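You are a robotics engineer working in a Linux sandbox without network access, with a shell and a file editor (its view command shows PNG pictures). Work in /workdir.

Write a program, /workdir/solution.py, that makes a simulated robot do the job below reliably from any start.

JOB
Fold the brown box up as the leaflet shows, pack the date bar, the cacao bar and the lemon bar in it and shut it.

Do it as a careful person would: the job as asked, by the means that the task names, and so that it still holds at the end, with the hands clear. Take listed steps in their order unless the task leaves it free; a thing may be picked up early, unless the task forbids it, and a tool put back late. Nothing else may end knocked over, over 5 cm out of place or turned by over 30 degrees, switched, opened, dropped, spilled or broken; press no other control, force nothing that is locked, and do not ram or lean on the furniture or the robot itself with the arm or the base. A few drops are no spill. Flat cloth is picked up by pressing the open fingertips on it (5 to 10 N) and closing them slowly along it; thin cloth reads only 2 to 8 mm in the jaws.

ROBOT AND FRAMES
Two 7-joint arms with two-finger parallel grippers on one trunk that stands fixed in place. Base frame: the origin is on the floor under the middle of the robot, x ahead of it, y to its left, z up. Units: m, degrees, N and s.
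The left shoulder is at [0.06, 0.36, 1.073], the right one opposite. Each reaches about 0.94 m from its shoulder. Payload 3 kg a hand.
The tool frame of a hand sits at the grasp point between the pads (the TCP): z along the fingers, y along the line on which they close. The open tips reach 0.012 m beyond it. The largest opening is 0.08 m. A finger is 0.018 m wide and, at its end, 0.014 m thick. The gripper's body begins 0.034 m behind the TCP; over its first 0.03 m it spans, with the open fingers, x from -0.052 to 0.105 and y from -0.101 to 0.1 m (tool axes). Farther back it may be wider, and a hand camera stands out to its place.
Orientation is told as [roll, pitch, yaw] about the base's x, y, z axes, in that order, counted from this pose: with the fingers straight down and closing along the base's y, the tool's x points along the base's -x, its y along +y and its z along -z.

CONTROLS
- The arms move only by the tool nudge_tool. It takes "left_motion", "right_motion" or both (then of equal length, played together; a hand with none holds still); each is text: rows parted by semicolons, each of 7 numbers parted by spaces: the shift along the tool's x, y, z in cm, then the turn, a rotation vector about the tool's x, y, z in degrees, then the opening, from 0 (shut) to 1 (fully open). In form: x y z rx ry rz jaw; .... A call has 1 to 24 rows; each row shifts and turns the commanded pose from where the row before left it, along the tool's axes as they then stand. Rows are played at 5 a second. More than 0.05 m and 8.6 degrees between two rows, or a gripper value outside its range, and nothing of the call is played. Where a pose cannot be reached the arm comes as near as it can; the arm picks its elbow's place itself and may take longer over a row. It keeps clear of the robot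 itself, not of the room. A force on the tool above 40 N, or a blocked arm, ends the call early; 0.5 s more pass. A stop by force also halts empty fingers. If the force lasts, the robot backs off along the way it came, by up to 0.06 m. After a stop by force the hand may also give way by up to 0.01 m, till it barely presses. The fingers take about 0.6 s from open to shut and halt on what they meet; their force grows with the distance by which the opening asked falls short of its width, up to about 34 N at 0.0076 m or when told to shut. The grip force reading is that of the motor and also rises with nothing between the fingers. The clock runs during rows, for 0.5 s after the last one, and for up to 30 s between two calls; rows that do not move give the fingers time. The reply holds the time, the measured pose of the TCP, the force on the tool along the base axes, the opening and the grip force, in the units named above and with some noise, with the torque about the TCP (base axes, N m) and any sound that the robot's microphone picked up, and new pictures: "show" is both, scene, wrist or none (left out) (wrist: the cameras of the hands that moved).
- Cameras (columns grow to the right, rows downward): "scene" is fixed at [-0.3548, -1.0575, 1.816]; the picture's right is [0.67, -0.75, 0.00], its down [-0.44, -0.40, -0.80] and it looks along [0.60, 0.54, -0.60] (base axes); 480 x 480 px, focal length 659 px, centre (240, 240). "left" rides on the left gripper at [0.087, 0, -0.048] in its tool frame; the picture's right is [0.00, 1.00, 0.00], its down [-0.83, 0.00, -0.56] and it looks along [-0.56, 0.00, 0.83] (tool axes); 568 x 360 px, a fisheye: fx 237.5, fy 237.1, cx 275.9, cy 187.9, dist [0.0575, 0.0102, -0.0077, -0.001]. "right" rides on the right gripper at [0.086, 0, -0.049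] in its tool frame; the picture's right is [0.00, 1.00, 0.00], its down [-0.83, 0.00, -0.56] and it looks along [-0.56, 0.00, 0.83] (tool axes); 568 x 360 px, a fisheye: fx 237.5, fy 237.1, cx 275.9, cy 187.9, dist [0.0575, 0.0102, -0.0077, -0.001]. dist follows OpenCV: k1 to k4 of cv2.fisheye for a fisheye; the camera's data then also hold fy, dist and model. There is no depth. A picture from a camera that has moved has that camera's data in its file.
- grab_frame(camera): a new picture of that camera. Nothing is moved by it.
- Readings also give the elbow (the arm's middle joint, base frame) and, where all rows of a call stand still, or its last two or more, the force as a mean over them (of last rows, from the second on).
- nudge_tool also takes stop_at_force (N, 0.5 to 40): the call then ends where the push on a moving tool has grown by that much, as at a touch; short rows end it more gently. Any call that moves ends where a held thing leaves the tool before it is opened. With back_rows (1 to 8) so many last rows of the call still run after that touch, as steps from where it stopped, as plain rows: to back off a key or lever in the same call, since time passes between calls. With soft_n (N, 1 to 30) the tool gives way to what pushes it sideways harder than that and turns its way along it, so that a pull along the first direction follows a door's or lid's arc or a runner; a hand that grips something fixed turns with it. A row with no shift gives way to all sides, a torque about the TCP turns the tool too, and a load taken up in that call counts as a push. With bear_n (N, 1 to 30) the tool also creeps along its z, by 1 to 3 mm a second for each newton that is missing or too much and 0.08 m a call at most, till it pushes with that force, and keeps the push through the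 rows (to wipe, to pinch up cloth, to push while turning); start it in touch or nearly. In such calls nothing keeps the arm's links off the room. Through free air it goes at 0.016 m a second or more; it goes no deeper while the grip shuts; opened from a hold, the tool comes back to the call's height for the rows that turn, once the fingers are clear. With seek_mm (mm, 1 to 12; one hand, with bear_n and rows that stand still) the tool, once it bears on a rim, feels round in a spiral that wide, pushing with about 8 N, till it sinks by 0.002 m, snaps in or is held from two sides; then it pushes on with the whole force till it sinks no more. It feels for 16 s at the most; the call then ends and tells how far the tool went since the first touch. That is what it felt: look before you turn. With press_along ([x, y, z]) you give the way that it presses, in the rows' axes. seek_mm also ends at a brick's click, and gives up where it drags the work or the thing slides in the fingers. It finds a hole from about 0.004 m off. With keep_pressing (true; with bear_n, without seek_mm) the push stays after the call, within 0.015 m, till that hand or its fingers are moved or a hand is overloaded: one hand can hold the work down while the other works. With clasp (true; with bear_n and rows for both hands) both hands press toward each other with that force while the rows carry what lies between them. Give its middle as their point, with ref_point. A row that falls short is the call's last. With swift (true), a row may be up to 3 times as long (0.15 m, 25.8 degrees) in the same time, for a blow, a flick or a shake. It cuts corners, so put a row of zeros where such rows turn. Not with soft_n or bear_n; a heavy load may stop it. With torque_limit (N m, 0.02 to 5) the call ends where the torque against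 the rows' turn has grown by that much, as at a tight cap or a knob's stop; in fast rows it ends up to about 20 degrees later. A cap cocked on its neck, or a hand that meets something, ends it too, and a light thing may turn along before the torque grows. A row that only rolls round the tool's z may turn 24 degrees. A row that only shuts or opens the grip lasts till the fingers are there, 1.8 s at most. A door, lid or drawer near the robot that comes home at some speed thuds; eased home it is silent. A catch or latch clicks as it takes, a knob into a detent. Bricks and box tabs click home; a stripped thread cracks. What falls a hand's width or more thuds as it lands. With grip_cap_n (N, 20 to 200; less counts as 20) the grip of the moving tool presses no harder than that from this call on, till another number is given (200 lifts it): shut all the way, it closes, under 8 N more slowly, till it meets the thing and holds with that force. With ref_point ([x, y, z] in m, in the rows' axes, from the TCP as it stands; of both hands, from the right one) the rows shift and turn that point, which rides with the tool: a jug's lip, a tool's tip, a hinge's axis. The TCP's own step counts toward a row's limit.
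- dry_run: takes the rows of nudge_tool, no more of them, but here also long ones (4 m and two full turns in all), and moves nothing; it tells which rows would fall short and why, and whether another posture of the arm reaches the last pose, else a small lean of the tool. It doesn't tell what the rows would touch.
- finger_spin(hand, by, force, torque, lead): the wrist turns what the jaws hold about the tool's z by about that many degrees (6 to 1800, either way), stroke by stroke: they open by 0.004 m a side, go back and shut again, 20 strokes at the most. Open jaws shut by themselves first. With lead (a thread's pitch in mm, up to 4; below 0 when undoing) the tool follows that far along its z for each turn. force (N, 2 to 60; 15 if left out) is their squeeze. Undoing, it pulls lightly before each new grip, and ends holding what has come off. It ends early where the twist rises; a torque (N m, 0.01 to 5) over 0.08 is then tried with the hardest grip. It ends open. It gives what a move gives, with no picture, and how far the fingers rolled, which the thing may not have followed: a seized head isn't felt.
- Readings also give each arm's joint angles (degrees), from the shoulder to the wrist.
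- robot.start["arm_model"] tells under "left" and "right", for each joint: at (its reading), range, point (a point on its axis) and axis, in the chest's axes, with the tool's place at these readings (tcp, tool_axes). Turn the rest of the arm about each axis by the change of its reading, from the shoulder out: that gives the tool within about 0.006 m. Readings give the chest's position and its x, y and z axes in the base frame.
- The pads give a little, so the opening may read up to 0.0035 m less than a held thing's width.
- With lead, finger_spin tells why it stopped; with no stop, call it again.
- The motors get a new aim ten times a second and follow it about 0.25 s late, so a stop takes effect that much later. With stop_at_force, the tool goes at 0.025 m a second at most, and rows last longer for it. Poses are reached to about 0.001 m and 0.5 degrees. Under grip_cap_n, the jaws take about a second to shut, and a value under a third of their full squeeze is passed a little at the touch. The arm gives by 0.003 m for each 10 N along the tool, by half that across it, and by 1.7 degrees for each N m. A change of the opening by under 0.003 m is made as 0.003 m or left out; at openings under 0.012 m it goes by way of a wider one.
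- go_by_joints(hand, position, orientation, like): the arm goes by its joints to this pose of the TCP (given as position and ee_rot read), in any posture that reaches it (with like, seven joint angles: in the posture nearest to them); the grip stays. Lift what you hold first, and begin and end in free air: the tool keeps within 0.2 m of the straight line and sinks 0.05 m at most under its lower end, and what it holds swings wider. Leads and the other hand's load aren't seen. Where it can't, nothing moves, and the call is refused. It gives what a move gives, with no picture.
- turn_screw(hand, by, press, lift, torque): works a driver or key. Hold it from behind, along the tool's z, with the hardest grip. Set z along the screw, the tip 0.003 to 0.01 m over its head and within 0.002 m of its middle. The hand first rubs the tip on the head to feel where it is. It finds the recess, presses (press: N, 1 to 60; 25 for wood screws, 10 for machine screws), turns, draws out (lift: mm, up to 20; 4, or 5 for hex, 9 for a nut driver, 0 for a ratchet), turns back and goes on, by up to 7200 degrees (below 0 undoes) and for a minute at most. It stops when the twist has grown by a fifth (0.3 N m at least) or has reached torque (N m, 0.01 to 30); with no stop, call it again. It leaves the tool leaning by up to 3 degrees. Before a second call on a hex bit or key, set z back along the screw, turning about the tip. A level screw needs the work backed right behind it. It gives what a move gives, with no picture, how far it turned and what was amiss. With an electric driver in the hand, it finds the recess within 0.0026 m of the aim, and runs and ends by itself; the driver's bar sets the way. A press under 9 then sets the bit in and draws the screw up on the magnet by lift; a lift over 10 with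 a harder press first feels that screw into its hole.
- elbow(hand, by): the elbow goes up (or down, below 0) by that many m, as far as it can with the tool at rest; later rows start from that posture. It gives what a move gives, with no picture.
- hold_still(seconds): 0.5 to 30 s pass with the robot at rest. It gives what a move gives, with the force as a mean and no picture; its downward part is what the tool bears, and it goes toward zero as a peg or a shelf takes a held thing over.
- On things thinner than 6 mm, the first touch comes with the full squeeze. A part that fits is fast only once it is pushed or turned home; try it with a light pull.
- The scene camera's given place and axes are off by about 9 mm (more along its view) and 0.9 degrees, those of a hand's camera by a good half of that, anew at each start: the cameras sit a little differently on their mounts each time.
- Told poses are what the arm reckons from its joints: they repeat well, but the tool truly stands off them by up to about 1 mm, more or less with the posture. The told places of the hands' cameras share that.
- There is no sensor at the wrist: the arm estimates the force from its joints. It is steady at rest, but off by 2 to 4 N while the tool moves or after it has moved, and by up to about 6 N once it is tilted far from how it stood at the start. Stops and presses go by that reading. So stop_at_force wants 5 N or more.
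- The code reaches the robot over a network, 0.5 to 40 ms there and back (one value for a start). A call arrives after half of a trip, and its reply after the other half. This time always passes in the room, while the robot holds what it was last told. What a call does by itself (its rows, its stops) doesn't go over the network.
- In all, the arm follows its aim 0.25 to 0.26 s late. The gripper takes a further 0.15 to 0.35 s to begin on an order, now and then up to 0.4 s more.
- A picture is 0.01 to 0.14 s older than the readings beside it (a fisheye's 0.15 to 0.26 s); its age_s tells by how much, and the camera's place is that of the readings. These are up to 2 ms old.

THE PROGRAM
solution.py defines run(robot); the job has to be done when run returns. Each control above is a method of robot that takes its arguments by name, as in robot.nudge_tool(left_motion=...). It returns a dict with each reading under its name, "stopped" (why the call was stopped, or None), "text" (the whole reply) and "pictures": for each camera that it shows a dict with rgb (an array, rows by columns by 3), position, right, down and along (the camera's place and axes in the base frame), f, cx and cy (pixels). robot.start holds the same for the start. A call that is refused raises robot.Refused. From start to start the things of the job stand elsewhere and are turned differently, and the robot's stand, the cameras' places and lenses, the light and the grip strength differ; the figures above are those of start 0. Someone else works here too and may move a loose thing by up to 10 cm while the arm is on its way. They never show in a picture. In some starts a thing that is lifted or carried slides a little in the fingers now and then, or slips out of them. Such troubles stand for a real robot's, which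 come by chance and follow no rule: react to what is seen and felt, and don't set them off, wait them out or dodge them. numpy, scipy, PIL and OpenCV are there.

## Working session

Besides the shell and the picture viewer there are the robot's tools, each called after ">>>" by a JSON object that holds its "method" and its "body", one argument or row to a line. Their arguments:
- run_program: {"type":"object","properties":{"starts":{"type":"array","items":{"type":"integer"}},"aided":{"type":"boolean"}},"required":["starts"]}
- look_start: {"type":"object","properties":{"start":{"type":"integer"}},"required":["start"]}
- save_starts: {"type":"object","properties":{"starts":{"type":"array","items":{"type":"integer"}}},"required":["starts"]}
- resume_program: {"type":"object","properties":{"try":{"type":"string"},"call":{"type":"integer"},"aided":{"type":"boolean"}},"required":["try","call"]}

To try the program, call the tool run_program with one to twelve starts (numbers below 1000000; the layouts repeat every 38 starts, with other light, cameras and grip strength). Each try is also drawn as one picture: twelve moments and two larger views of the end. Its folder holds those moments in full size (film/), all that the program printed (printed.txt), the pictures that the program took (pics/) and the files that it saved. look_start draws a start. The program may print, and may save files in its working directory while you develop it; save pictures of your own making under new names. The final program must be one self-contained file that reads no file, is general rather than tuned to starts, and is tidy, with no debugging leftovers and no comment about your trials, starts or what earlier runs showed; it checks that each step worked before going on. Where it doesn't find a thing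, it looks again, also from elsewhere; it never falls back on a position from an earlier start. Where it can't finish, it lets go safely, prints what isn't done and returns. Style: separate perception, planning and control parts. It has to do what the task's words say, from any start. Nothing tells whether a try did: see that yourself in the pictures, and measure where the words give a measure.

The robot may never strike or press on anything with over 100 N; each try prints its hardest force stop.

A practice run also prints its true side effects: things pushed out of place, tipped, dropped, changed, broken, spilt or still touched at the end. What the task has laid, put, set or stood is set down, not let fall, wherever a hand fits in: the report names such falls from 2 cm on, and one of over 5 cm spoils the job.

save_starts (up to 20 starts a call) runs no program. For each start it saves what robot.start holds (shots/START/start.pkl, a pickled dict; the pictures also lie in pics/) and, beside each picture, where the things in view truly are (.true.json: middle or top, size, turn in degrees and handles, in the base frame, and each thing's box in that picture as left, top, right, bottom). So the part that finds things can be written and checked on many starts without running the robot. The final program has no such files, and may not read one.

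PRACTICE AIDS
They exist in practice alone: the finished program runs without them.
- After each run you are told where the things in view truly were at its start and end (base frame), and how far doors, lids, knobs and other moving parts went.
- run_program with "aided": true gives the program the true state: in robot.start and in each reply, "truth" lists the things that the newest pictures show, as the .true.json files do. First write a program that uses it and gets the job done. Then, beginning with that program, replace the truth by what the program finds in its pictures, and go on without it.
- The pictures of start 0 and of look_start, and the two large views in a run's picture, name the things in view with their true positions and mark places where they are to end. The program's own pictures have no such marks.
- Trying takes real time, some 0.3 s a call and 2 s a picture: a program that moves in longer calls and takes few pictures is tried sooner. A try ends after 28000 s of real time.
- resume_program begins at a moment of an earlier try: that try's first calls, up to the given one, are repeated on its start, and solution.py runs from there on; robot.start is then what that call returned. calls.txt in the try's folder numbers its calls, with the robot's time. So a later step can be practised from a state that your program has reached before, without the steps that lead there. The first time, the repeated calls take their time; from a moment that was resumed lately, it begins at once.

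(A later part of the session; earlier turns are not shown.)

```bash
cd /workdir/dev; cat src/d_ctrl.py; cat src/z_dev.py; cat loc.py; cat /tmp/l.sh
```

```text
# ------------------------------------------------------------------- control
class Arms:
    """Plays waypoints and keeps track of the commanded poses."""

    def __init__(self, robot):
        self.robot = robot
        self.reply = robot.start
        self.postures = {hand: robot.start[hand + "_joint angles"] for hand in HANDS}
        self.aim = {hand: self.measured(hand) for hand in HANDS}
        self.strayed = set()
        self.clicks = 0

    def measured(self, hand):
        axes = Rotation.from_euler("xyz", self.reply[hand + "_ee_rot"], degrees=True).as_matrix()
        swing = np.cross([0, 0, 1], axes[:, 2])
        swing *= np.degrees(np.arccos(min(1.0, axes[2, 2]))) / max(np.linalg.norm(swing), 1e-9)
        twist = turn(-swing) @ axes
        yaw = wrap(np.degrees(np.arctan2(twist[1, 0], twist[0, 0])), YAW_MIDDLE[hand])
        position = np.array(self.reply[hand + "_position"]) * 1000 - [0, 0, TABLE_Z]
        return np.array([*position, yaw, *swing[:2], min(80.0, self.opening(hand))])

    def opening(self, hand):
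        return self.reply[hand + "_opening"] * 1000

    def holds(self, hand, thinnest, thickest):
        return thinnest < self.opening(hand) < thickest and self.reply[hand + "_grip_force"] > 1.5

    def settle(self, hand):
        """Count on from where the hand truly is."""
        self.aim[hand] = with_jaw(self.measured(hand), self.aim[hand][6])

    def play(self, paths, step=40.0, spin=8.0, carrying=False, **options):
        """Move each hand through its waypoints, all starting together."""
        rows = {hand: subdivide(self.aim[hand], path, step, spin) for hand, path in paths.items()}
        count = max(map(len, rows.values()))
        rows = {hand: ways + ways[-1:] * (count - len(ways)) for hand, ways in rows.items()}
        for first in range(0, count, 24):
            text = self.nudge({hand: ways[first:first + 24] for hand, ways in rows.items()}, options)
            if self.reply["stopped"]:
                if carrying or "held thing" not in text:
                    raise Halt(self.reply["stopped"])
                # Card that gives in the jaws is reported as lost, so the rest is still played.
                done = min(first + int(re.search(r"stopped in row (\d+)", text)[1]), count - 1)
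                self.play({hand: ways[done:] for hand, ways in rows.items()}, step, spin, **options)
                return
        if self.strayed & set(paths):
            raise Halt("a pose is out of reach")

    def nudge(self, rows, options):
        motions = {hand + "_motion": ";".join(map(self.row, [self.aim[hand]] + ways, ways)) for hand, ways in rows.items()}
        try:
            self.reply = self.robot.nudge_tool(**motions, **options)
        except self.robot.Refused as refusal:
            raise Halt(str(refusal)) from refusal
        debug_reply(self) #dbg
        text = self.reply["text"]
        self.clicks += text.count("click")
        for hand, ways in rows.items():
            self.aim[hand] = ways[-1]
            if self.reply["stopped"]:
                self.settle(hand)
            miss = self.measured(hand) - self.aim[hand]
            self.strayed.discard(hand)
            if hand + " hand out of reach" in text and max(np.linalg.norm(miss[:3]), 2 * np.linalg.norm(miss[3:6])) > 8:
                self.strayed.add(hand)
        return text

    @staticmethod
    def row(start, goal):
        axes = attitude(start)
        spin = Rotation.from_matrix(axes.T @ attitude(goal)).as_rotvec(degrees=True)
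        return " ".join("%.4f" % v for v in (*(axes.T @ (goal - start)[:3] / 10), *spin, goal[6] / 80))

    def lower(self, hand, goal, slack):
        """Come down gently; a touch within `slack` of the goal counts as there."""
        try:
            self.play({hand: [goal]}, 10, stop_at_force=8)
        except Halt:
            if hand in self.strayed or self.aim[hand][2] > goal[2] + slack:
                raise

    def retreat(self, hand):
        """Open what is held and draw back along the fingers, whatever they meet."""
        start = self.aim[hand]
        if self.holds(hand, 1.2, 80):
            start = with_jaw(start, min(80, self.opening(hand) + 12))
        back = shifted(start, ROOM, -np.clip(110 - start[2], 0, 70) * attitude(start)[:, 2])
        for path in ([start] * 5, [back], [raised(back, max(0, 250 - back[2]))]):
            try:
                self.play({hand: path}, 20)
            except Halt:
                continue

    def unwind(self, hand, goal):
        """Go by the joints to a pose in free air, in a posture like the first one."""
        orientation = Rotation.from_matrix(attitude(goal) @ DOWN).as_euler("xyz", degrees=True)
        position = (goal[:3] + [0, 0, TABLE_Z]) / 1000
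        try:
            self.reply = self.robot.go_by_joints(hand=hand, position=position.tolist(), orientation=orientation.tolist(), like=list(self.postures[hand]))
        except self.robot.Refused as refusal:
            raise Trouble("the %s arm is stuck" % hand) from refusal
        self.strayed.discard(hand)
        self.settle(hand)




FIRST, LAST = 0, 99
STATE = None
VERB = 1
import pickle, base64, sys, time
TRUTH = {}; NOTES = []
def local(robot): return type(robot).__name__ == 'Sim'
def debug(*a): NOTES.append(' '.join(str(x) for x in a))
def flush():
    if NOTES and VERB: print('      .', ' ; '.join(NOTES)[:600])
    NOTES.clear()
def debug_halt(): print('  > HALT', sys.exc_info()[1])
def take(T):
    for t in T: TRUTH[t['name']] = t
def true_place(n):
    b = TRUTH.get(n)
    return b and Place(b['centre'][0] * 1000, b['centre'][1] * 1000, b['yaw'])
def short(k): return ''.join(w[0] for w in k.replace('lid ', '').split())
def debug_reply(arms):
    for ln in arms.reply['text'].split('\n'):
        if not ln.startswith(('stops so far', 't:', 'left_', 'right_', 'chest', 'left joints', 'right joints')): print('  >', ln[:200])
def debug_look(job):
    s = job.scene; t = true_place('brown box'); out = '    LOOK t %.0f %s' % (job.arms.reply['t'], s.box)
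    if t: out += ' err(%.1f %.1f %.1f)' % (*(s.box.xy - t.xy), wrap(s.box.yaw - t.yaw))
    for k, v in s.bends.items():
        n = TRUTH.get('brown box ' + {'flap': 'lid flap'}.get(k, k.replace('wing', 'lid wing')))
        if abs(s.fitted[k] - v) > 4 or n and abs(n['now'] - v) > 4: out += ' %s=%.0f/%.0f/%s' % (short(k), v, s.fitted[k], n and round(n['now']))
    print(out); flush()
def debug_bars(job):
    out = '    BARS'
    for n, b in job.scene.bars.items():
        t = true_place(n + ' bar'); out += ' %s%s' % (n[0], b)
        if t: out += 'e(%.1f %.1f %.0f)' % (*(b.xy - t.xy), wrap(b.yaw - t.yaw, 0, 180))
    print(out); flush()
def report(job, tag, cam=None):
    a = job.arms; out = '%-9s t %.1f' % (tag, a.reply['t'])
    for h in HANDS:
        e = a.measured(h) - a.aim[h]; f = a.reply[h + '_contact_force']
        out += ' | %s e(%.1f %.1f %.1f) F(%.1f %.1f %.1f) w%.1f g%.0f' % (h[0], *e[:3], *f, a.opening(h), a.reply[h + '_grip_force']) + (' q' + ','.join('%.0f' % v for v in a.reply[h + '_joint angles']) if VERB > 1 else '')
    if VERB: print(out)
    if local(a.robot): a.robot.note(tag)
    if cam and VERB > 2:
        T = a.robot.truth() if local(a.robot) else a.robot.grab_frame(camera=cam).get('truth', [])
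        b = true_place('brown box') if take(T) is None else 0
        print('    SEE', b, ' '.join('%s=%.0f' % (short(t['name'][10:]), t['now']) for t in T if abs(t.get('now', 0)) > 1))
class Tap:
    def __init__(self, robot): self.r = robot; self.calls = 0
    def __getattr__(self, k):
        f = getattr(self.r, k)
        if k in ('start', 'Refused') or not callable(f): return f
        def call(*a, **kw):
            self.calls += 1; r = f(*a, **kw)
            if k == 'grab_frame': take(r.get('truth', []))
            return r
        return call
def run(robot):
    job = Job(robot); job.robot = Tap(robot); take(robot.start.get('truth', []))
    state = robot.saved if local(robot) else STATE and pickle.loads(base64.b64decode(STATE))
    def pack():
        s = dict(job.scene.__dict__); s.pop('chart'); s['clutter'] = None
        s['box'] = s['box'] and (*s['box'].xy, s['box'].yaw); s['bars'] = {n: (*b.xy, b.yaw) for n, b in s['bars'].items()}
        return pickle.loads(pickle.dumps((job.arms.aim, job.arms.postures, s)))
    if state:
        job.arms.aim, job.arms.postures, s = state; s['box'] = s['box'] and Place(*s['box']); s['bars'] = {n: Place(*b) for n, b in s['bars'].items()}; job.scene.__dict__.update(s)
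    for k, (what, step) in enumerate(job.steps() + [('end', lambda: job.step_aside('right'))]):
        if FIRST <= k <= LAST + 1:
            if local(robot): robot.stage(k, what, pack())
            else: pickle.dump(pack(), open('state_%d.pkl' % k, 'wb'))
            if k > LAST: break
            print('==', k, what, 't', job.arms.reply['t'])
            try: step()
            except Trouble as e: flush(); print('TROUBLE', e); job.let_go(); return
            flush()
import sys,time,os,re,base64; sys.path.insert(0,'/workdir/dev'); from sim import *
import types
def parts(*fs): return ''.join(open('/workdir/dev/src/%s.py'%f).read() for f in fs)
MAIN=('a_base','b_see','c_plan','d_ctrl','e_job')
def source(first=0,last=99,verb=1,state=None):
    s=parts(*MAIN,'z_dev').replace('FIRST, LAST = 0, 99','FIRST, LAST = %d, %d'%(first,last)).replace('VERB = 1','VERB = %d'%verb)
    if state: s=s.replace('STATE = None','STATE = %r'%base64.b64encode(open(state+'/state_%d.pkl'%first,'rb').read()))
    return s
def final(): return re.sub(r'; report\(self.*\)\n','\n',re.sub(r'.*#dbg\n','',parts(*MAIN)))
if __name__=='__main__':
    if sys.argv[1]=='final': open('/workdir/solution.py','w').write(final()); sys.exit()
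    if sys.argv[1]=='build': open('/workdir/solution.py','w').write(source(*map(int,sys.argv[2:5]),*sys.argv[5:])); sys.exit()
    start,first,last=map(int,sys.argv[1:4]); kw=eval('dict(%s)'%(sys.argv[4] if len(sys.argv)>4 else ''))
    sol=types.ModuleType('sol'); sys.modules['sol']=sol; exec(compile(source(first,last,kw.pop('verb',1)),'sol','exec'),sol.__dict__)
    if 'patch' in kw: exec(kw.pop('patch'),sol.__dict__)
    t=time.time()
    if first: s=pickle.load(open(f'/tmp/snap_{start}_{first}.pkl','rb')); s.P.update(kw); s.calls=0
    else: s=Sim(start,**{'edge':.527,**kw})
    try: sol.run(s)
    finally:
        print('sim t %.0f real %.0f'%(s.d.time,time.time()-t),{sol.short(k):round(float(v)) for k,v in s.angles().items()}); pickle.dump((s.P,s.hist),open('/tmp/last.pkl','wb'))
cd /workdir; python3 dev/loc.py "$@" 2>&1 | sed 's/np.float64//g' | cut -c1-${W:-260}
```

```bash
cd /workdir/dev; cat src/e_job.py
```

```text
class Job:
    """The steps of the leaflet, each of them checked by a look and repeated where it hasn't worked."""

    def __init__(self, robot):
        self.robot = robot
        self.arms = Arms(robot)
        self.scene = Scene()

    def steps(self):
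        return [
            ("finding the box and the bars", self.survey),
            ("folding up the first side", self.first_side),
            ("folding up the second side", self.second_side),
            ("turning in the ears", self.ears),
            ("raising the front wall", self.front_wall),
            ("rolling the front wall over the ears", self.roll),
            ("folding the lid's flap and wings", self.flap_and_wings),
            ("raising the back wall", self.back_wall),
            ("packing the bars", self.pack),
            ("shutting the lid", self.shut),
        ]

    # Getting about

    def travel(self, hand, goal, height=90.0):
        """Go up, across and down to the goal, clear of the box."""
        arms, scene = self.arms, self.scene
        if scene.box is not None:
            height = max(height, np.vstack(plates(scene.box, scene.bends))[:, 2].max() + 35)
        start = arms.aim[hand]
        up = [raised(start, height - start[2])] if start[2] < height - 5 else []
        arms.play({hand: up + [raised(goal, max(0, height - goal[2]))]})
        arms.settle(hand)
        arms.play({hand: [goal] * 2}, 25)

    def aside(self, hand):
        way = self.arms.aim[hand]
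        return np.r_[500, lane(self.scene) + (380 if hand == "left" else -340), 200, way[3], 0, 0, way[6]]

    def step_aside(self, hand):
        if np.linalg.norm((self.aside(hand) - self.arms.aim[hand])[:3]) > 10:
            self.safely(self.travel, hand, self.aside(hand))

    def safely(self, action, *arguments):
        """Carry out an action; if it is broken off, get both hands free."""
        try:
            action(*arguments)
        except Halt:
            debug_halt() #dbg
            self.let_go()

    def let_go(self):
        arms = self.arms
        for hand in HANDS:
            strayed = hand in arms.strayed
            arms.retreat(hand)
            if strayed or hand in arms.strayed:
                arms.unwind(hand, np.r_[self.aside(hand)[:2], 260, 0, 0, 0, 0])
            arms.settle(hand)

    # Looking

    def view(self, hand, pose, height=90.0):
        self.safely(self.travel, hand, pose, height)
        return self.scene.view(hand, self.robot.grab_frame(camera=hand)["pictures"][hand])

    def look(self, outcomes=({},), along=70.0):
        """Look down on the box with the right hand; gives the view."""
        scene = self.scene
        self.step_aside("left")
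        guess, elsewhere = scene.box, [Place(600, y, 180) for y in (-30, -230, 120)]
        for _ in range(6):
            view = self.view("right", overlook("right", guess.world((0, along)), wrap(guess.yaw, 225, 180)))
            if scene.find_box(view, outcomes):
                debug_look(self) #dbg
                if np.linalg.norm(scene.box.xy - guess.xy) < 40 and abs(wrap(scene.box.yaw - guess.yaw)) < 15:
                    return view
                guess = scene.box
            elif elsewhere:
                guess = elsewhere.pop(0)
        raise Trouble("the box cannot be found")

    def survey(self):
        scene = self.scene
        view = scene.view("right", self.robot.start["pictures"]["right"])
        elsewhere = [(450, -150), (450, -330), (450, 30)]
        while not scene.find_blank(view):
            if not elsewhere:
                raise Trouble("the box cannot be found")
            self.step_aside("left")
            view = self.view("right", overlook("right", elsewhere.pop(0), 180, 0, 340))
        for _ in range(3):
            self.step_aside("left")
            centre = scene.box.world((0, 60))
            views = {"right": [self.view("right", overlook("right", centre + (0, y), facing)) for y, facing in ((90, 125), (0, 180), (-90, 260))]}
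            self.step_aside("right")
            near = (590, max(centre[1] + 170, -40))
            views["left"] = [self.view("left", overlook("left", near, facing, 8, 320)) for facing in (205, 150)]
            if scene.calibrate(views):
                self.find_bars(BAR_NAMES)
                return
            self.look()
        raise Trouble("the cameras don't agree on where the box is")

    def find_bars(self, names):
        """Find the named bars, and chart what else stands on the table."""
        self.step_aside("right")
        views = []
        for shift in ((0, 0), (0, 130), (-30, -80)):
            views += [self.view("left", pose, 190) for pose in vantages(shift)]
            names = [name for name in names if not self.scene.find_bar(views[-3:], name)]
            if not names:
                self.scene.chart_clutter(views)
                debug_bars(self) #dbg
                return
        raise Trouble("the %s bar cannot be found" % names[0])

    # Moving the box

    def bring(self, name):
        """Move the box to a station."""
        scene = self.scene
        goal = station(scene, name)
        for attempt in range(5):
            standing = [side for side, wall in SIDES.items() if scene.bends.get(wall + " side", 0) > 50]
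            box, slack = scene.box, (8 if standing else 12) + 2 * attempt
            goal = Place(*goal.xy, wrap(goal.yaw, box.yaw))
            if np.linalg.norm(goal.xy - box.xy) < slack and abs(goal.yaw - box.yaw) < slack - 3:
                return
            self.step_aside("left")
            self.safely(*((self.carry, goal, standing[0]) if standing else (self.drag, goal)))
            self.look()
        raise Trouble("the box cannot be moved")

    def drag(self, goal):
        """Draw the flat box along under two fingertips, first away from the bars."""
        arms, box = self.arms, self.scene.box
        press = waypoint("right", ROOM, (*box.world((0, 10)), CARD - 4), 180, jaw=80)
        self.travel("right", raised(press, 18))
        arms.play({"right": [press]}, 4); report(self, "pressed")
        # The card only turns with the fingers while it also slides, hence the detour.
        spin = goal.yaw - box.yaw
        away = Place(0.7 * box.xy[0] + 0.3 * goal.xy[0], min(box.xy[1], goal.xy[1] - 2 * abs(spin)), box.yaw + spin / 2)
        path = slide_path(press, box, [away, goal])
        self.scene.box = goal
        arms.play({"right": path}); report(self, "dragged")
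        arms.play({"right": [raised(path[-1], 15)]})

    def carry(self, goal, side):
        """Take the box by a side wall and slide it, turning it where it has most room."""
        arms, box = self.arms, self.scene.box
        spin = goal.yaw - box.yaw
        facing = wrap(box.yaw + 90 + spin / 2, 245, 180) - box.yaw - spin / 2
        lean = np.clip(86 - self.scene.bends[SIDES[side] + " side"], 0, 18)
        above, grip = (astride("right", box, side, (0, 10, up), lean, 56, facing) for up in (65, 20))
        self.travel("right", above)
        self.grip_wall("right", [grip] * 2 + [with_jaw(grip, 0)] * 4)
        path = slide_path(with_jaw(grip, 0), box, [Place(*np.minimum(box.xy, goal.xy), box.yaw + spin / 2), goal])
        self.scene.box = goal
        arms.play({"right": path}, carrying=True); report(self, "carried")
        arms.play({"right": [with_jaw(path[-1], 50)] * 3 + [astride("right", goal, side, (0, 10, 65), lean, 50, facing)]}, 25)

    def grip_wall(self, hand, path):
        self.arms.play({hand: path}, 20); report(self, "gripped")
        if not self.arms.holds(hand, 1.2, 8):
            raise Halt("the wall is not in the jaws")

    def hold_wall(self, hand, side, end):
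        """Hold the box by a side wall near one end."""
        box = self.scene.box
        grip = side_grip(hand, box, side, end)
        self.travel(hand, side_grip(hand, box, side, end, up=65))
        self.grip_wall(hand, [grip] * 2 + [with_jaw(grip, 0)] * 4)

    def release_wall(self, hand, side, end, lean=18.0, jaw=50.0):
        above = side_grip(hand, self.scene.box, side, end, lean, jaw, 70)
        self.arms.play({hand: [with_jaw(self.arms.aim[hand], jaw)] * 3 + [above]}, 25)

    # Folding

    def achieve(self, name, outcomes, action, *arguments):
        """Repeat an action at a station till the first of the outcomes is seen."""
        for _ in range(3):
            self.bring(name)
            self.safely(action, *arguments)
            self.look(outcomes)
            if self.scene.shows(outcomes[0]):
                return
        raise Trouble("the card does not stay folded")

    def fold(self, worker, path, hold):
        """One hand holds the box down while the other takes a panel round."""
        arms, holder = self.arms, other(worker)
        enter, lift, over, leave = path
        goals = {worker: raised(enter[0], 10), holder: raised(hold, PRESS + 12)}
        for hand in ("right", "left"):
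            self.travel(hand, goals[hand])
        arms.play({worker: enter, holder: ease_down(hold)}, 7); report(self, "entered")
        arms.play({worker: lift}, 10); report(self, "lifted")
        arms.play({worker: over}, 12); report(self, "over", worker)
        arms.play({worker: leave}, 25)
        arms.play({holder: [raised(hold, PRESS + 12)]})

    def first_side(self):
        side = 1 if self.scene.box.axes[0, 0] < 0 else -1

        def action():
            box, outward = self.scene.box, 90 - 90 * side
            path = fold_path("left", box, (side * SIDE_X, -35 * side), outward, SIDE_L, 139, 28)
            self.fold("left", path, hold_down("right", box, (-40 * side, 55 * side), outward + 115, 15))

        self.achieve("side", outcomes_of(SIDES[side] + " side", 68, 30, 0), action)

    def second_side(self):
        side = -1 if "right side" in self.scene.bends else 1

        def action():
            box, worker = self.scene.box, SIDES[side]
            path = fold_path(worker, box, (side * SIDE_X, -46), 90 - 90 * side, SIDE_L, 139, 26)
            self.fold(worker, path, hold_down(other(worker), box, (-40 * side, 35), 90 + 90 * side, 6))

        self.achieve("front", outcomes_of(SIDES[side] + " side", 68, 30, 0), action)

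    def ears(self):
        def action(side, end):
            arms, worker, holder = self.arms, SIDES[side], SIDES[-side]
            enter, sweep, pinch, leave = ear_path(worker, self.scene.box, side, end)
            if worker == "right":
                self.travel(worker, enter[0])
            self.hold_wall(holder, -side, -end)
            if worker == "left":
                self.travel(worker, enter[0])
            arms.play({worker: enter[1:]}, 20)
            arms.play({worker: sweep}, 10); report(self, "swept", "left")
            arms.play({worker: pinch}); report(self, "pinched", "left")
            arms.play({worker: leave}, 15)
            self.release_wall(holder, -side, -end)

        for side, end in ((1, -1), (-1, 1), (1, 1), (-1, -1)):
            self.achieve("front", outcomes_of(ear_name(side, end), 92, 40, 0), action, side, end)

    def front_wall(self):
        def action():
            arms = self.arms
            enter, lift, over, leave = fold_path("left", self.scene.box, (-10, -WALL_Y), -90, WALL_L + TOP_L + INNER_L, 86, 30, -20)
            self.hold_wall("right", 1, 1)
            self.travel("left", raised(enter[0], 10))
            arms.play({"left": enter, "right": [raised(arms.aim["right"], -2)]}, 7); report(self, "entered", "left")
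            arms.play({"left": lift}, 10); report(self, "lifted", "left")
            arms.play({"left": over}, 12); report(self, "over", "left")
            arms.play({"left": leave}, 25)
            self.release_wall("right", 1, 1)

        self.achieve("front", outcomes_of("front wall", 38, 0), action)

    def roll(self):
        def shape(front, top, inner, sides):
            return {"front wall": front, "wall top": top, "inner wall": inner, "right side": sides, "left side": sides}

        self.achieve("roll", [shape(89, 87, 92, 89.5), shape(52, 53, 2, 68), shape(40, 25, 0, 68), shape(38, 0, 0, 68)], self.roll_over)

    def roll_over(self):
        """The left hand brings the wall over the ears while the right one sets the sides upright in turn."""
        arms, box = self.arms, self.scene.box
        enter, lift, over, down, pinch = roll_path(box)
        self.hold_wall("right", 1, 1)
        arms.play({"right": [side_grip("right", box, 1, 1, 0, 0, 17)]}, 3, 4); report(self, "upright", "left")
        self.travel("left", enter)
        arms.play({"left": lift}, 12); report(self, "lifted", "left")
        arms.play({"left": over[:-1]}, 10); report(self, "over", "left")
        behind = (0, 45, 10)
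        for side, lean in ((-1, 22), (1, 6)):
            self.release_wall("right", -side, 1, 0, 30); report(self, "freed", "left")
            above, grip = (side_grip("right", box, side, 1, lean, 56, up) for up in (65, 20))
            arms.play({"right": [shifted(arms.aim["right"], box, behind), shifted(above, box, behind), above]})
            self.grip_wall("right", [grip] + [with_jaw(grip, 0)] * 4)
            arms.play({"right": [side_grip("right", box, side, 1, 0, 0, 18)]}, 3, 4); report(self, "upright", "left")
            if side < 0:
                arms.play({"left": over[-1:]}, 5); report(self, "over", "left")
        self.release_wall("right", 1, 1, 0, 30); report(self, "freed", "left")
        arms.play({"right": [shifted(arms.aim["right"], box, behind), self.aside("right")]}, 30)
        arms.play({"left": down}, 5); report(self, "down", "left")
        self.lock_tabs(pinch)

    def lock_tabs(self, pinch):
        """Pinch the double wall and press it down till both tabs have clicked."""
        arms = self.arms
        free, seat = with_jaw(pinch, 30), waypoint("left", self.scene.box, (0, -WALL_Y + 4, 48), 0)
        arms.clicks = 0
        for attempt in range(3):
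            if attempt:
                arms.play({"left": [raised(free, 55)] * 4 + [free]}, 10)
            arms.play({"left": [with_jaw(pinch, 22)] * 3 + [pinch] * 6}, grip_cap_n=20); report(self, "pinched", "left")
            arms.play({"left": [raised(pinch, -16 - attempt)] * 3}, 3); report(self, "sunk", "left")
            arms.play({"left": [pinch] + [free] * 3 + [raised(free, 55)]}, 20, grip_cap_n=200); report(self, "open", "left")
            arms.play({"left": [raised(seat, 14)] * 4 + [raised(seat, 3)]}, 20)
            arms.play({"left": [raised(seat, -15)] * 3}, 3); report(self, "seat", "left")
            arms.play({"left": [raised(seat, 14)]}, 10)
            if arms.clicks >= 2:
                return

    def flap_and_wings(self):
        def flap():
            box = self.scene.box
            path = fold_path("left", box, (30, FLAP_Y), 90, FLAP_L, 125, 26, -14)
            self.fold("left", path, hold_down("right", box, (-30, 153), 270, 12, -18))

        def wing(side):
            box, worker = self.scene.box, SIDES[-side]
            path = fold_path(worker, box, (side * WING_X, 214), 90 - 90 * side, WING_L, 180, 25)
            self.fold(worker, path, hold_down(other(worker), box, (-50 * side, 160), 90 + 90 * side, 14))

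        self.achieve("lid", outcomes_of("flap", 61, 0), flap)
        for side, name in SIDES.items():
            self.achieve("lid", outcomes_of(name + " wing", 89, 45, 0), wing, side)

    def back_wall(self):
        def action():
            box = self.scene.box
            enter, lift, leave = back_path(box, 45, -1.5)
            self.fold("right", (enter, lift[:6], lift[6:], leave), hold_down("left", box, (20, -35), 270, 0))

        self.achieve("pack", outcomes_of("back wall", 30, 0), action)

    # Packing

    def pack(self):
        """The first two bars go to the sides, which leaves room for the fingers around the third."""
        scene = self.scene
        self.find_bars(BAR_NAMES)
        for count, (name, side) in enumerate(zip(BAR_NAMES, (1, -1, 0))):
            for _ in range(6):
                x = berth(scene, name)
                if x is not None and (x * side > 47 if side else abs(x) < 16):
                    break
                self.step_aside("right")
                if x is not None and x * side > 22:
                    self.safely(self.shove, side)
                else:
                    self.safely(self.fetch, name, side)
                if not scene.find_bar([self.look()], name):
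                    self.find_bars(BAR_NAMES[count:])
                debug_bars(self) #dbg
            else:
                raise Trouble("the %s bar does not go in" % name)

    def fetch(self, name, side):
        arms = self.arms
        grasp, *carry = self.approach(name)
        arms.play({"left": [raised(grasp, 24)]}, 25)
        arms.lower("left", grasp, 3)
        arms.play({"left": [grasp] + [with_jaw(grasp, BAR_SHUT)] * 5}); report(self, "picked")
        if not arms.holds("left", BAR_SHUT - 1, BAR_W + 4):
            raise Halt("the bar is not in the jaws")
        box = self.scene.box
        over = in_box(box, 28 * side, BAR_SHUT, BAR_LIFTS[1] - CARD - 0.5)
        porch = np.r_[carry[-1][:3], over[3:]]
        try:
            arms.play({"left": carry + [porch, np.r_[porch[:2], over[2:]], over]}, 20, carrying=True); report(self, "over")
            arms.lower("left", in_box(box, 28 * side, BAR_SHUT), 8)
        except Halt:
            self.put_back(porch, grasp[2])
            raise
        free = with_jaw(arms.aim["left"], 40)
        arms.play({"left": [free] * 5 + [raised(free, 25), raised(free, 55)]}, 15); report(self, "placed")
        if side:
            self.shove(side)

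    def put_back(self, porch, height):
        """Set a bar that is still held down in front of the box."""
        arms = self.arms
        if arms.holds("left", BAR_SHUT - 1, BAR_W + 4):
            up = np.r_[arms.aim["left"][:2], height + BAR_LIFTS[1], arms.aim["left"][3:]]
            arms.play({"left": [up, np.r_[porch[:2], up[2:]]]}, 20)
            arms.lower("left", np.r_[porch[:2], height, up[3:]], 0)

    def approach(self, name):
        """Come to hover over a bar that a close look has confirmed; gives the path that takes it to the box."""
        scene, arms = self.scene, self.arms
        confirmed = False
        for _ in range(8):
            path = pick_path(Relief(scene, name, 4), scene.bars[name], scene.box)
            if path is None:
                self.pull_clear(name)
                confirmed = False
                continue
            hover = raised(path[0], 105)
            if confirmed and np.abs(hover - arms.aim["left"]).max() < 10:
                arms.play({"left": [hover]})
                return path
            confirmed = scene.find_bar([self.view("left", hover, 190)], name)
            debug_bars(self) #dbg
            if not confirmed:
                self.find_bars(BAR_NAMES[BAR_NAMES.index(name):])
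        raise Trouble("the %s bar cannot be grasped" % name)

    def pull_clear(self, name):
        """Draw a bar by its top out of a place where the hand doesn't fit around it."""
        arms, scene = self.arms, self.scene
        plan = pull_path(scene, name, 4) or pull_path(scene, name, 1)
        if plan is None:
            raise Trouble("the %s bar cannot be reached" % name)
        start, end, scene.bars[name] = plan
        debug("PULL", name, start.round(), scene.bars[name]) #dbg
        self.travel("left", raised(start, 40), 190)
        arms.lower("left", raised(start, 5), 0)
        arms.play({"left": [start] * 2}, 3); report(self, "pressed")
        arms.play({"left": [end]}, 8); report(self, "pulled")
        arms.play({"left": [raised(end, 15)]})

    def shove(self, side):
        """Push the bar on that side of the box toward the wall with shut fingers."""
        arms, box = self.arms, self.scene.box
        above = in_box(box, -10 * side, 0, 55)
        self.travel("left", above, 0)
        arms.play({"left": [above] * 2 + [in_box(box, -10 * side, 0, 22)]}, 20)
        arms.lower("left", in_box(box, -10 * side, 0), 3)
        arms.play({"left": [in_box(box, 23.5 * side, 0)] * 2}, 6); report(self, "shoved")
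        arms.play({"left": [in_box(box, 14 * side, 0), in_box(box, 14 * side, 0, 55)]}, 15)

    # Shutting

    def shut(self):
        def shape(back, lid, flap):
            return {"back wall": back, "lid": lid, "flap": flap}

        outcomes = [shape(87, 94, 84), shape(85, 84, 75), shape(80, 70, 61), shape(35, 50, 61), shape(32, 25, 61), shape(30, 0, 61)]
        for _ in range(3):
            self.bring("pack")
            self.safely(self.close_lid)
            self.look(outcomes, 150)
            if self.scene.shows(outcomes[0]):
                return
        raise Trouble("the lid does not stay shut")

    def close_lid(self):
        """The right hand brings the lid down while the left one tucks its flap in."""
        arms, box = self.arms, self.scene.box
        enter, lift, lower = lid_path(box, self.scene.fitted["back wall"])
        hold = on_front(box)
        self.travel("right", enter[0])
        self.travel("left", raised(hold, PRESS + 12))
        arms.play({"left": ease_down(hold), "right": enter[1:]}, 10); report(self, "entered", "right")
        arms.play({"right": lift}, 12); report(self, "lifted", "right")
        ready = at_flap(box, 22, 20, 24)
        arms.play({"left": [raised(hold, 10), shifted(hold, box, (0, -40, 45)), shifted(ready, box, (0, -20, 5))]}, 15)
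        arms.play({"right": lower}, 6); report(self, "lowered", "right")
        arms.play({"left": [ready] + [at_flap(box, 23, bend) for bend in (40, 55, 70)]}, 8); report(self, "met", "right")
        arms.play({"left": [at_flap(box, 22, bend) for bend in (80, 92, 106, 120)]}, 8); report(self, "tucked", "right")
        stages = ((19, 120, 20), (16, 120, 20), (13, 115, 19), (10, 100, 13))
        arms.play({"right": [over_lid(box, gape, 3.5) for gape, _, _ in stages], "left": [at_flap(box, *stage) for stage in stages]}); report(self, "in", "right")
        arms.play({"left": [shifted(arms.aim["left"], box, by) for by in ((0, -14, 3), (0, -60, 25))]}, 15); report(self, "away", "right")
        for gape, push in ((5, 3), (2, 4), (0, 5)):
            arms.play({"right": [over_lid(box, gape, push)]}, 3); report(self, "pressed", "right")
        free = shifted(over_lid(box, 0), box, (0, 4, 8))
        arms.play({"right": [over_lid(box, 0), free, raised(free, 60)]}, 8); report(self, "done", "right")


def run(robot):
    job = Job(robot)
    steps = job.steps()
    for done, (_, step) in enumerate(steps):
        try:
            step()
        except Trouble as trouble:
            print("Stopped because %s. Not done: %s." % (trouble, "; ".join(what for what, _ in steps[done:])))
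            job.let_go()
            return
    job.step_aside("right")
```

```bash
cd /workdir/dev; cat src_v7/e_job.py | head -330; ls src_v7
```

```text
# ----------------------------------------------------------------------- job
CLEAR = 90.0
SOFT = 29.5
FLAP_SET = float(os.environ.get("FS", 125))


class Job:
    def __init__(self, robot):
        self.arms = Arms(robot)
        self.eyes = Eyes(robot)
        self.lane = -200.0

    def travel(self, goals, height=CLEAR):
        """Go up, across and down to each hand's goal."""
        arms = self.arms
        paths = {}
        for hand, goal in goals.items():
            start = arms.aim[hand]
            paths[hand] = [raised(start, height - start[2])] if start[2] < height - 5 else []
            paths[hand].append(raised(goal, max(0, height - goal[2])))
        arms.play(paths)
        arms.settle(goals)
        if any(np.abs(goal - arms.aim[hand]).max() > 0.5 for hand, goal in goals.items()):
            arms.play({hand: [goal] for hand, goal in goals.items()}, 25)

    @staticmethod
    def ease_down(hold):
        return [raised(hold, z) for z in np.arange(PRESS + 3, -1, -3)]

    def aside(self, hand):
        side = 1 if hand == "left" else -1
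        return waypoint(hand, ROOM, (520, self.lane + side * 300, 200), 90 * side, jaw=self.arms.aim[hand][6])

    def fold(self, worker, path, hold):
        arms, holder = self.arms, other(worker)
        enter, lift, over, leave = path
        self.travel({worker: raised(enter[0], 10), holder: raised(hold, PRESS + 12)})
        arms.play({worker: enter, holder: self.ease_down(hold)}, 7); report(self, "entered")
        arms.play({worker: lift}, 10); report(self, "lifted")
        arms.play({worker: over}, 12); report(self, "over", worker)
        arms.play({worker: leave}, 25)

    def carry(self, at, facing, route):
        """Take the box by a standing wall and slide it along the route."""
        arms, box = self.arms, self.eyes.box
        grip = waypoint("right", box, (*at, 20), facing, jaw=56)
        total = route[-1].yaw - box.yaw
        grip[3] = wrap(grip[3] + total / 2, YAW_MIDDLE["right"], 180) - total / 2
        self.travel({"right": grip, "left": self.aside("left")})
        arms.play({"right": [with_jaw(grip, 0)] * 3}); report(self, "gripped")
        path = slide_path(with_jaw(grip, 0), box, route)
        arms.play({"right": path}); report(self, "carried")
        free = with_jaw(path[-1], 50)
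        arms.play({"right": [free] * 3 + [raised(free, 150)]})
        self.eyes.look("right")

    def s0_drag(self):
        arms, eyes = self.arms, self.eyes
        box = eyes.box
        self.near = 1 if box.axes[0, 0] < 0 else -1
        self.along = np.interp(wrap(box.yaw, 0, 180), [-30, 0, 20], [10, -35, -48])
        limit = min(eyes.bar(n).world([(x, y) for x in (-17, 17) for y in (-48, 48)])[:, 1].min() for n in BAR_NAMES) - 10
        y = min(self.lane, limit - (182 if self.near > 0 else 290))
        x = eyes.edge - 36 - (box.axes[:2, :2] @ [self.near * 119, self.near * self.along])[0]
        route = [Place(box.xy[0], min(y, box.xy[1]), box.yaw), Place(x, y, box.yaw)]
        press = waypoint("right", ROOM, (*box.world((0, 30)), CARD - 6), 180, jaw=80)
        self.travel({"right": raised(press, 18), "left": self.aside("left")})
        arms.play({"right": [press]}, 4); report(self, "pressed")
        path = slide_path(press, box, route)
        arms.play({"right": path}, 8); report(self, "dragged")
        arms.play({"right": [raised(path[-1], 15), raised(path[-1], 170)]})
        eyes.look("right")

    def s1_side(self):
        box, n = self.eyes.box, self.near
        outward = 90 - 90 * n
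        path = fold_path("left", box, (n * SIDE_X, n * self.along), outward, SIDE_L, 139, 28)
        self.fold("left", path, hold_down("right", box, (-n * 40, n * 55), outward + 115, 15))
        self.eyes.look("right")
        box = self.eyes.box
        x, yaw = min(self.eyes.edge + 10, 535), wrap(270, box.yaw)
        self.carry((n * SIDE_X, 20), 90, [Place(x, box.xy[1], (box.yaw + yaw) / 2), Place(x, self.lane, yaw)])

    def s2_side(self):
        box, n = self.eyes.box, -self.near
        worker = "right" if n > 0 else "left"
        path = fold_path(worker, box, (n * SIDE_X, -46), 90 - 90 * n, SIDE_L, 139, 26)
        self.fold(worker, path, hold_down(other(worker), box, (-n * 40, 35), 90 + 90 * n, 6))
        self.eyes.look("right")

    def s3_ears(self):
        arms = self.arms
        for side, end in ((1, -1), (-1, 1), (1, 1), (-1, -1)):
            box = self.eyes.box
            worker = "right" if side > 0 else "left"
            holder = other(worker)
            enter, sweep, pinch, leave = ear_path(worker, box, side, end)
            over, grip = side_grip(holder, box, -side, -end, up=65), side_grip(holder, box, -side, -end)
            self.travel({worker: enter[0], holder: over})
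            arms.play({worker: enter[1:], holder: [grip] * 2 + [with_jaw(grip, 0)] * 4}, 20); report(self, "gripped")
            arms.play({worker: sweep}, 10); report(self, "swept", "left")
            arms.play({worker: pinch}); report(self, "pinched", "left")
            arms.play({worker: leave}, 15)
            if (side, end) != (-1, -1):
                arms.play({holder: [grip] * 3 + [over]}, 25); report(self, "left", "left")

    def s4_front(self):
        arms, box = self.arms, self.eyes.box
        enter, lift, over, leave = fold_path("left", box, (-10, -WALL_Y), -90, WALL_L + TOP_L + INNER_L, 86, 30, -20)
        self.travel({"left": raised(enter[0], 10)})
        arms.play({"left": enter, "right": [raised(arms.aim["right"], -2)]}, 7); report(self, "entered", "left")
        arms.play({"left": lift}, 10); report(self, "lifted", "left")
        arms.play({"left": over}, 12); report(self, "over", "left")
        arms.play({"left": leave}, 25)
        self.eyes.look("right")

    def s5_carry(self):
        arms, box = self.arms, self.eyes.box
        goal = Place(self.eyes.edge + 100, self.lane + 10, wrap(165, box.yaw))
        arms.play({"left": [raised(arms.aim["left"], 40), self.aside("left")]})
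        arms.play({"right": [side_grip("right", box, 1, 1, 0, 0, 19)]}, 3, 4)
        path = slide_path(arms.aim["right"], box, [goal])
        arms.play({"right": path + [raised(path[-1], -2)]}); report(self, "carried", "right")

    def s6_roll(self):
        arms = self.arms
        self.eyes.look("right")
        goal = self.eyes.box
        enter, lift, over, down, pinch = roll_path(goal)
        self.travel({"left": enter})
        arms.play({"left": lift}, 12); report(self, "lifted", "left")
        arms.play({"left": over[:-1]}, 10); report(self, "over", "left")
        behind = np.r_[goal.axes @ [0, 45, 10], np.zeros(4)]
        for side, lean in ((-1, 22), (1, 6)):
            free = side_grip("right", goal, -side, 1, 0, 30, 70)
            above = side_grip("right", goal, side, 1, lean, 56, 65)
            grip = side_grip("right", goal, side, 1, lean, 56)
            arms.play({"right": [with_jaw(arms.aim["right"], 30)] * 3 + [free]}, 25); report(self, "freed", "left")
            arms.play({"right": [free + behind, above + behind, above]})
            arms.play({"right": [grip] + [with_jaw(grip, 0)] * 4}, 20); report(self, "second", "left")
            arms.play({"right": [side_grip("right", goal, side, 1, 0, 0, 18)]}, 3, 4); report(self, "upright", "left")
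            if side < 0:
                arms.play({"left": over[-1:]}, 5); report(self, "over", "left")
        arms.play({"right": [with_jaw(arms.aim["right"], 30)] * 3 + [side_grip("right", goal, 1, 1, 0, 30, 70)]}, 25); report(self, "freed", "left")
        arms.play({"right": [arms.aim["right"] + behind, self.aside("right")]}, 30)
        arms.play({"left": down}, 5); report(self, "down", "left")
        arms.clicks = 0
        free = with_jaw(pinch, 30)
        seat = waypoint("left", goal, (0, -WALL_Y + 4, 48), 0)
        for attempt in range(3):
            arms.play({"left": [with_jaw(pinch, 22)] * 3 + [pinch] * 6}, grip_cap_n=20); report(self, "pinched", "left")
            arms.play({"left": [raised(pinch, -16 - attempt)] * 3}, 3); report(self, "sunk", "left")
            arms.play({"left": [pinch] + [free] * 3 + [raised(free, 55)]}, 20, grip_cap_n=200); report(self, "open", "left")
            arms.play({"left": [raised(seat, 14)] * 4 + [raised(seat, 3)]}, 20)
            arms.play({"left": [raised(seat, -15)] * 3}, 3); report(self, "seat", "left")
            arms.play({"left": [raised(seat, 14)]}, 10)
            if arms.clicks >= 2:
                break
            arms.play({"left": [raised(free, 55)] * 4 + [free]}, 10)
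        arms.play({"left": [raised(seat, 100)]})
        self.eyes.look("left")

    def s7_turn(self):
        box = self.eyes.box
        self.carry((-SIDE_X, 0), 90, [Place(self.eyes.edge + 180, self.lane, wrap(90, box.yaw))])

    def s8_flap(self):
        box = self.eyes.box
        path = fold_path("left", box, (30, FLAP_Y), 90, FLAP_L, FLAP_SET, 26, -14)
        self.fold("left", path, hold_down("right", box, (-30, 153), 270, 12, -18))
        self.eyes.look("right")

    def s9_wings(self):
        for side, worker in ((1, "left"), (-1, "right")):
            box = self.eyes.box
            path = fold_path(worker, box, (side * WING_X, 214), 90 - 90 * side, WING_L, 180, 25)
            self.fold(worker, path, hold_down(other(worker), box, (-side * 50, 160), 90 + 90 * side, 14))
            self.eyes.look("right")

    def s10_back(self):
        arms, eyes = self.arms, self.eyes
        limit = min(eyes.bar(n).world([(x, y) for x in (-17, 17) for y in (-48, 48)])[:, 1].min() for n in BAR_NAMES)
        self.carry((-SIDE_X, -25), 90, [Place(eyes.edge + 78, min(-145, limit - 115), wrap(163, eyes.box.yaw))])
        box = eyes.box
        enter, lift, leave = back_path(box, 45, -1.5)
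        self.fold("right", (enter, lift[:6], lift[6:], leave), hold_down("left", box, (20, -35), 270, 0))
        eyes.look("right")

    def s11_pack(self):
        arms, eyes = self.arms, self.eyes
        arms.play({"right": [self.aside("right")]})
        for count, name in enumerate(BAR_NAMES):
            bar, box = eyes.bar(name), eyes.box
            facing = wrap(bar.yaw + 90, 110, 180) - bar.yaw
            pick = waypoint("left", bar, (0, 0, 5), facing, jaw=56)
            self.travel({"left": raised(pick, 40)})
            arms.play({"left": [pick] * 2 + [with_jaw(pick, SOFT)] * 5}, 20); report(self, "picked")

            def at(x, jaw, lift=0.0):
                return waypoint("left", box, (x, 2, CARD + 5.5 + lift), 270, jaw=jaw)

            x = (28, -28, 0)[count]
            self.travel({"left": at(x, SOFT, 50)})
            arms.play({"left": [at(x, SOFT, 20), at(x, SOFT, 1.5)]}, 10)
            if count == 1:
                arms.play({"left": [at(3, SOFT, 1.5), at(x, SOFT, 1.5)]}, 8)
            arms.play({"left": [at(x, SOFT)] + [at(x, 40)] * 4 + [at(x, 40, 25), at(x, 40, 50)]}, 15); report(self, "placed")
            if count == 1:
                arms.play({"left": [at(13, 0, 50)] * 3 + [at(13, 0), at(-19, 0), at(-12, 0), at(-12, 0, 50)]}, 8)
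            eyes.look("left")
            print([eyes.box.local(eyes.bar(n).xy).round(1).tolist() + [round(wrap(eyes.bar(n).yaw - eyes.box.yaw, 0, 180), 1)] for n in BAR_NAMES])

    def s12_shut(self):
        arms, box = self.arms, self.eyes.box
        enter, lift, lower = lid_path(box, 28)
        hold = on_front(box)
        self.travel({"left": raised(hold, PRESS + 12), "right": enter[0]}, 130)
        arms.play({"left": self.ease_down(hold), "right": enter[1:]}, 10); report(self, "entered", "right")
        arms.play({"right": lift}, 12); report(self, "lifted", "right")
        ready = at_flap(box, 22, 20, 24)
        arms.play({"left": [raised(hold, 10), shifted(hold, box, (0, -40, 45)), shifted(ready, box, (0, -20, 5))]}, 15)
        arms.play({"right": lower}, 6); report(self, "lowered", "right")
        arms.play({"left": [ready] + [at_flap(box, 23, b) for b in (40, 55, 70)]}, 8); report(self, "met", "right")
        arms.play({"left": [at_flap(box, 22, b) for b in (80, 92, 106, 120)]}, 8); report(self, "tucked", "right")
        steps = ((19, 120, 20), (16, 120, 20), (13, 115, 19), (10, 100, 13))
        arms.play({"right": [over_lid(box, a, 3.5) for a, _, _ in steps], "left": [at_flap(box, *step) for step in steps]}); report(self, "in", "right")
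        arms.play({"left": [shifted(arms.aim["left"], box, v) for v in ((0, -14, 3), (0, -60, 25))]}, 15); report(self, "away", "right")
        for a, push in ((5, 3), (2, 4), (0, 5), (0, 8)):
            arms.play({"right": [over_lid(box, a, push)]}, 3); report(self, "pressed", "right")
        free = shifted(over_lid(box, 0), box, (0, 4, 8))
        arms.play({"right": [over_lid(box, 0), free, raised(free, 120)]}, 8); report(self, "done", "right")
        self.arms.robot.hold_still(seconds=8); report(self, "later", "right")


a_base.py
b_aid.py
b_see.py
c_plan.py
d_ctrl.py
e_job.py
z_dev.py
```

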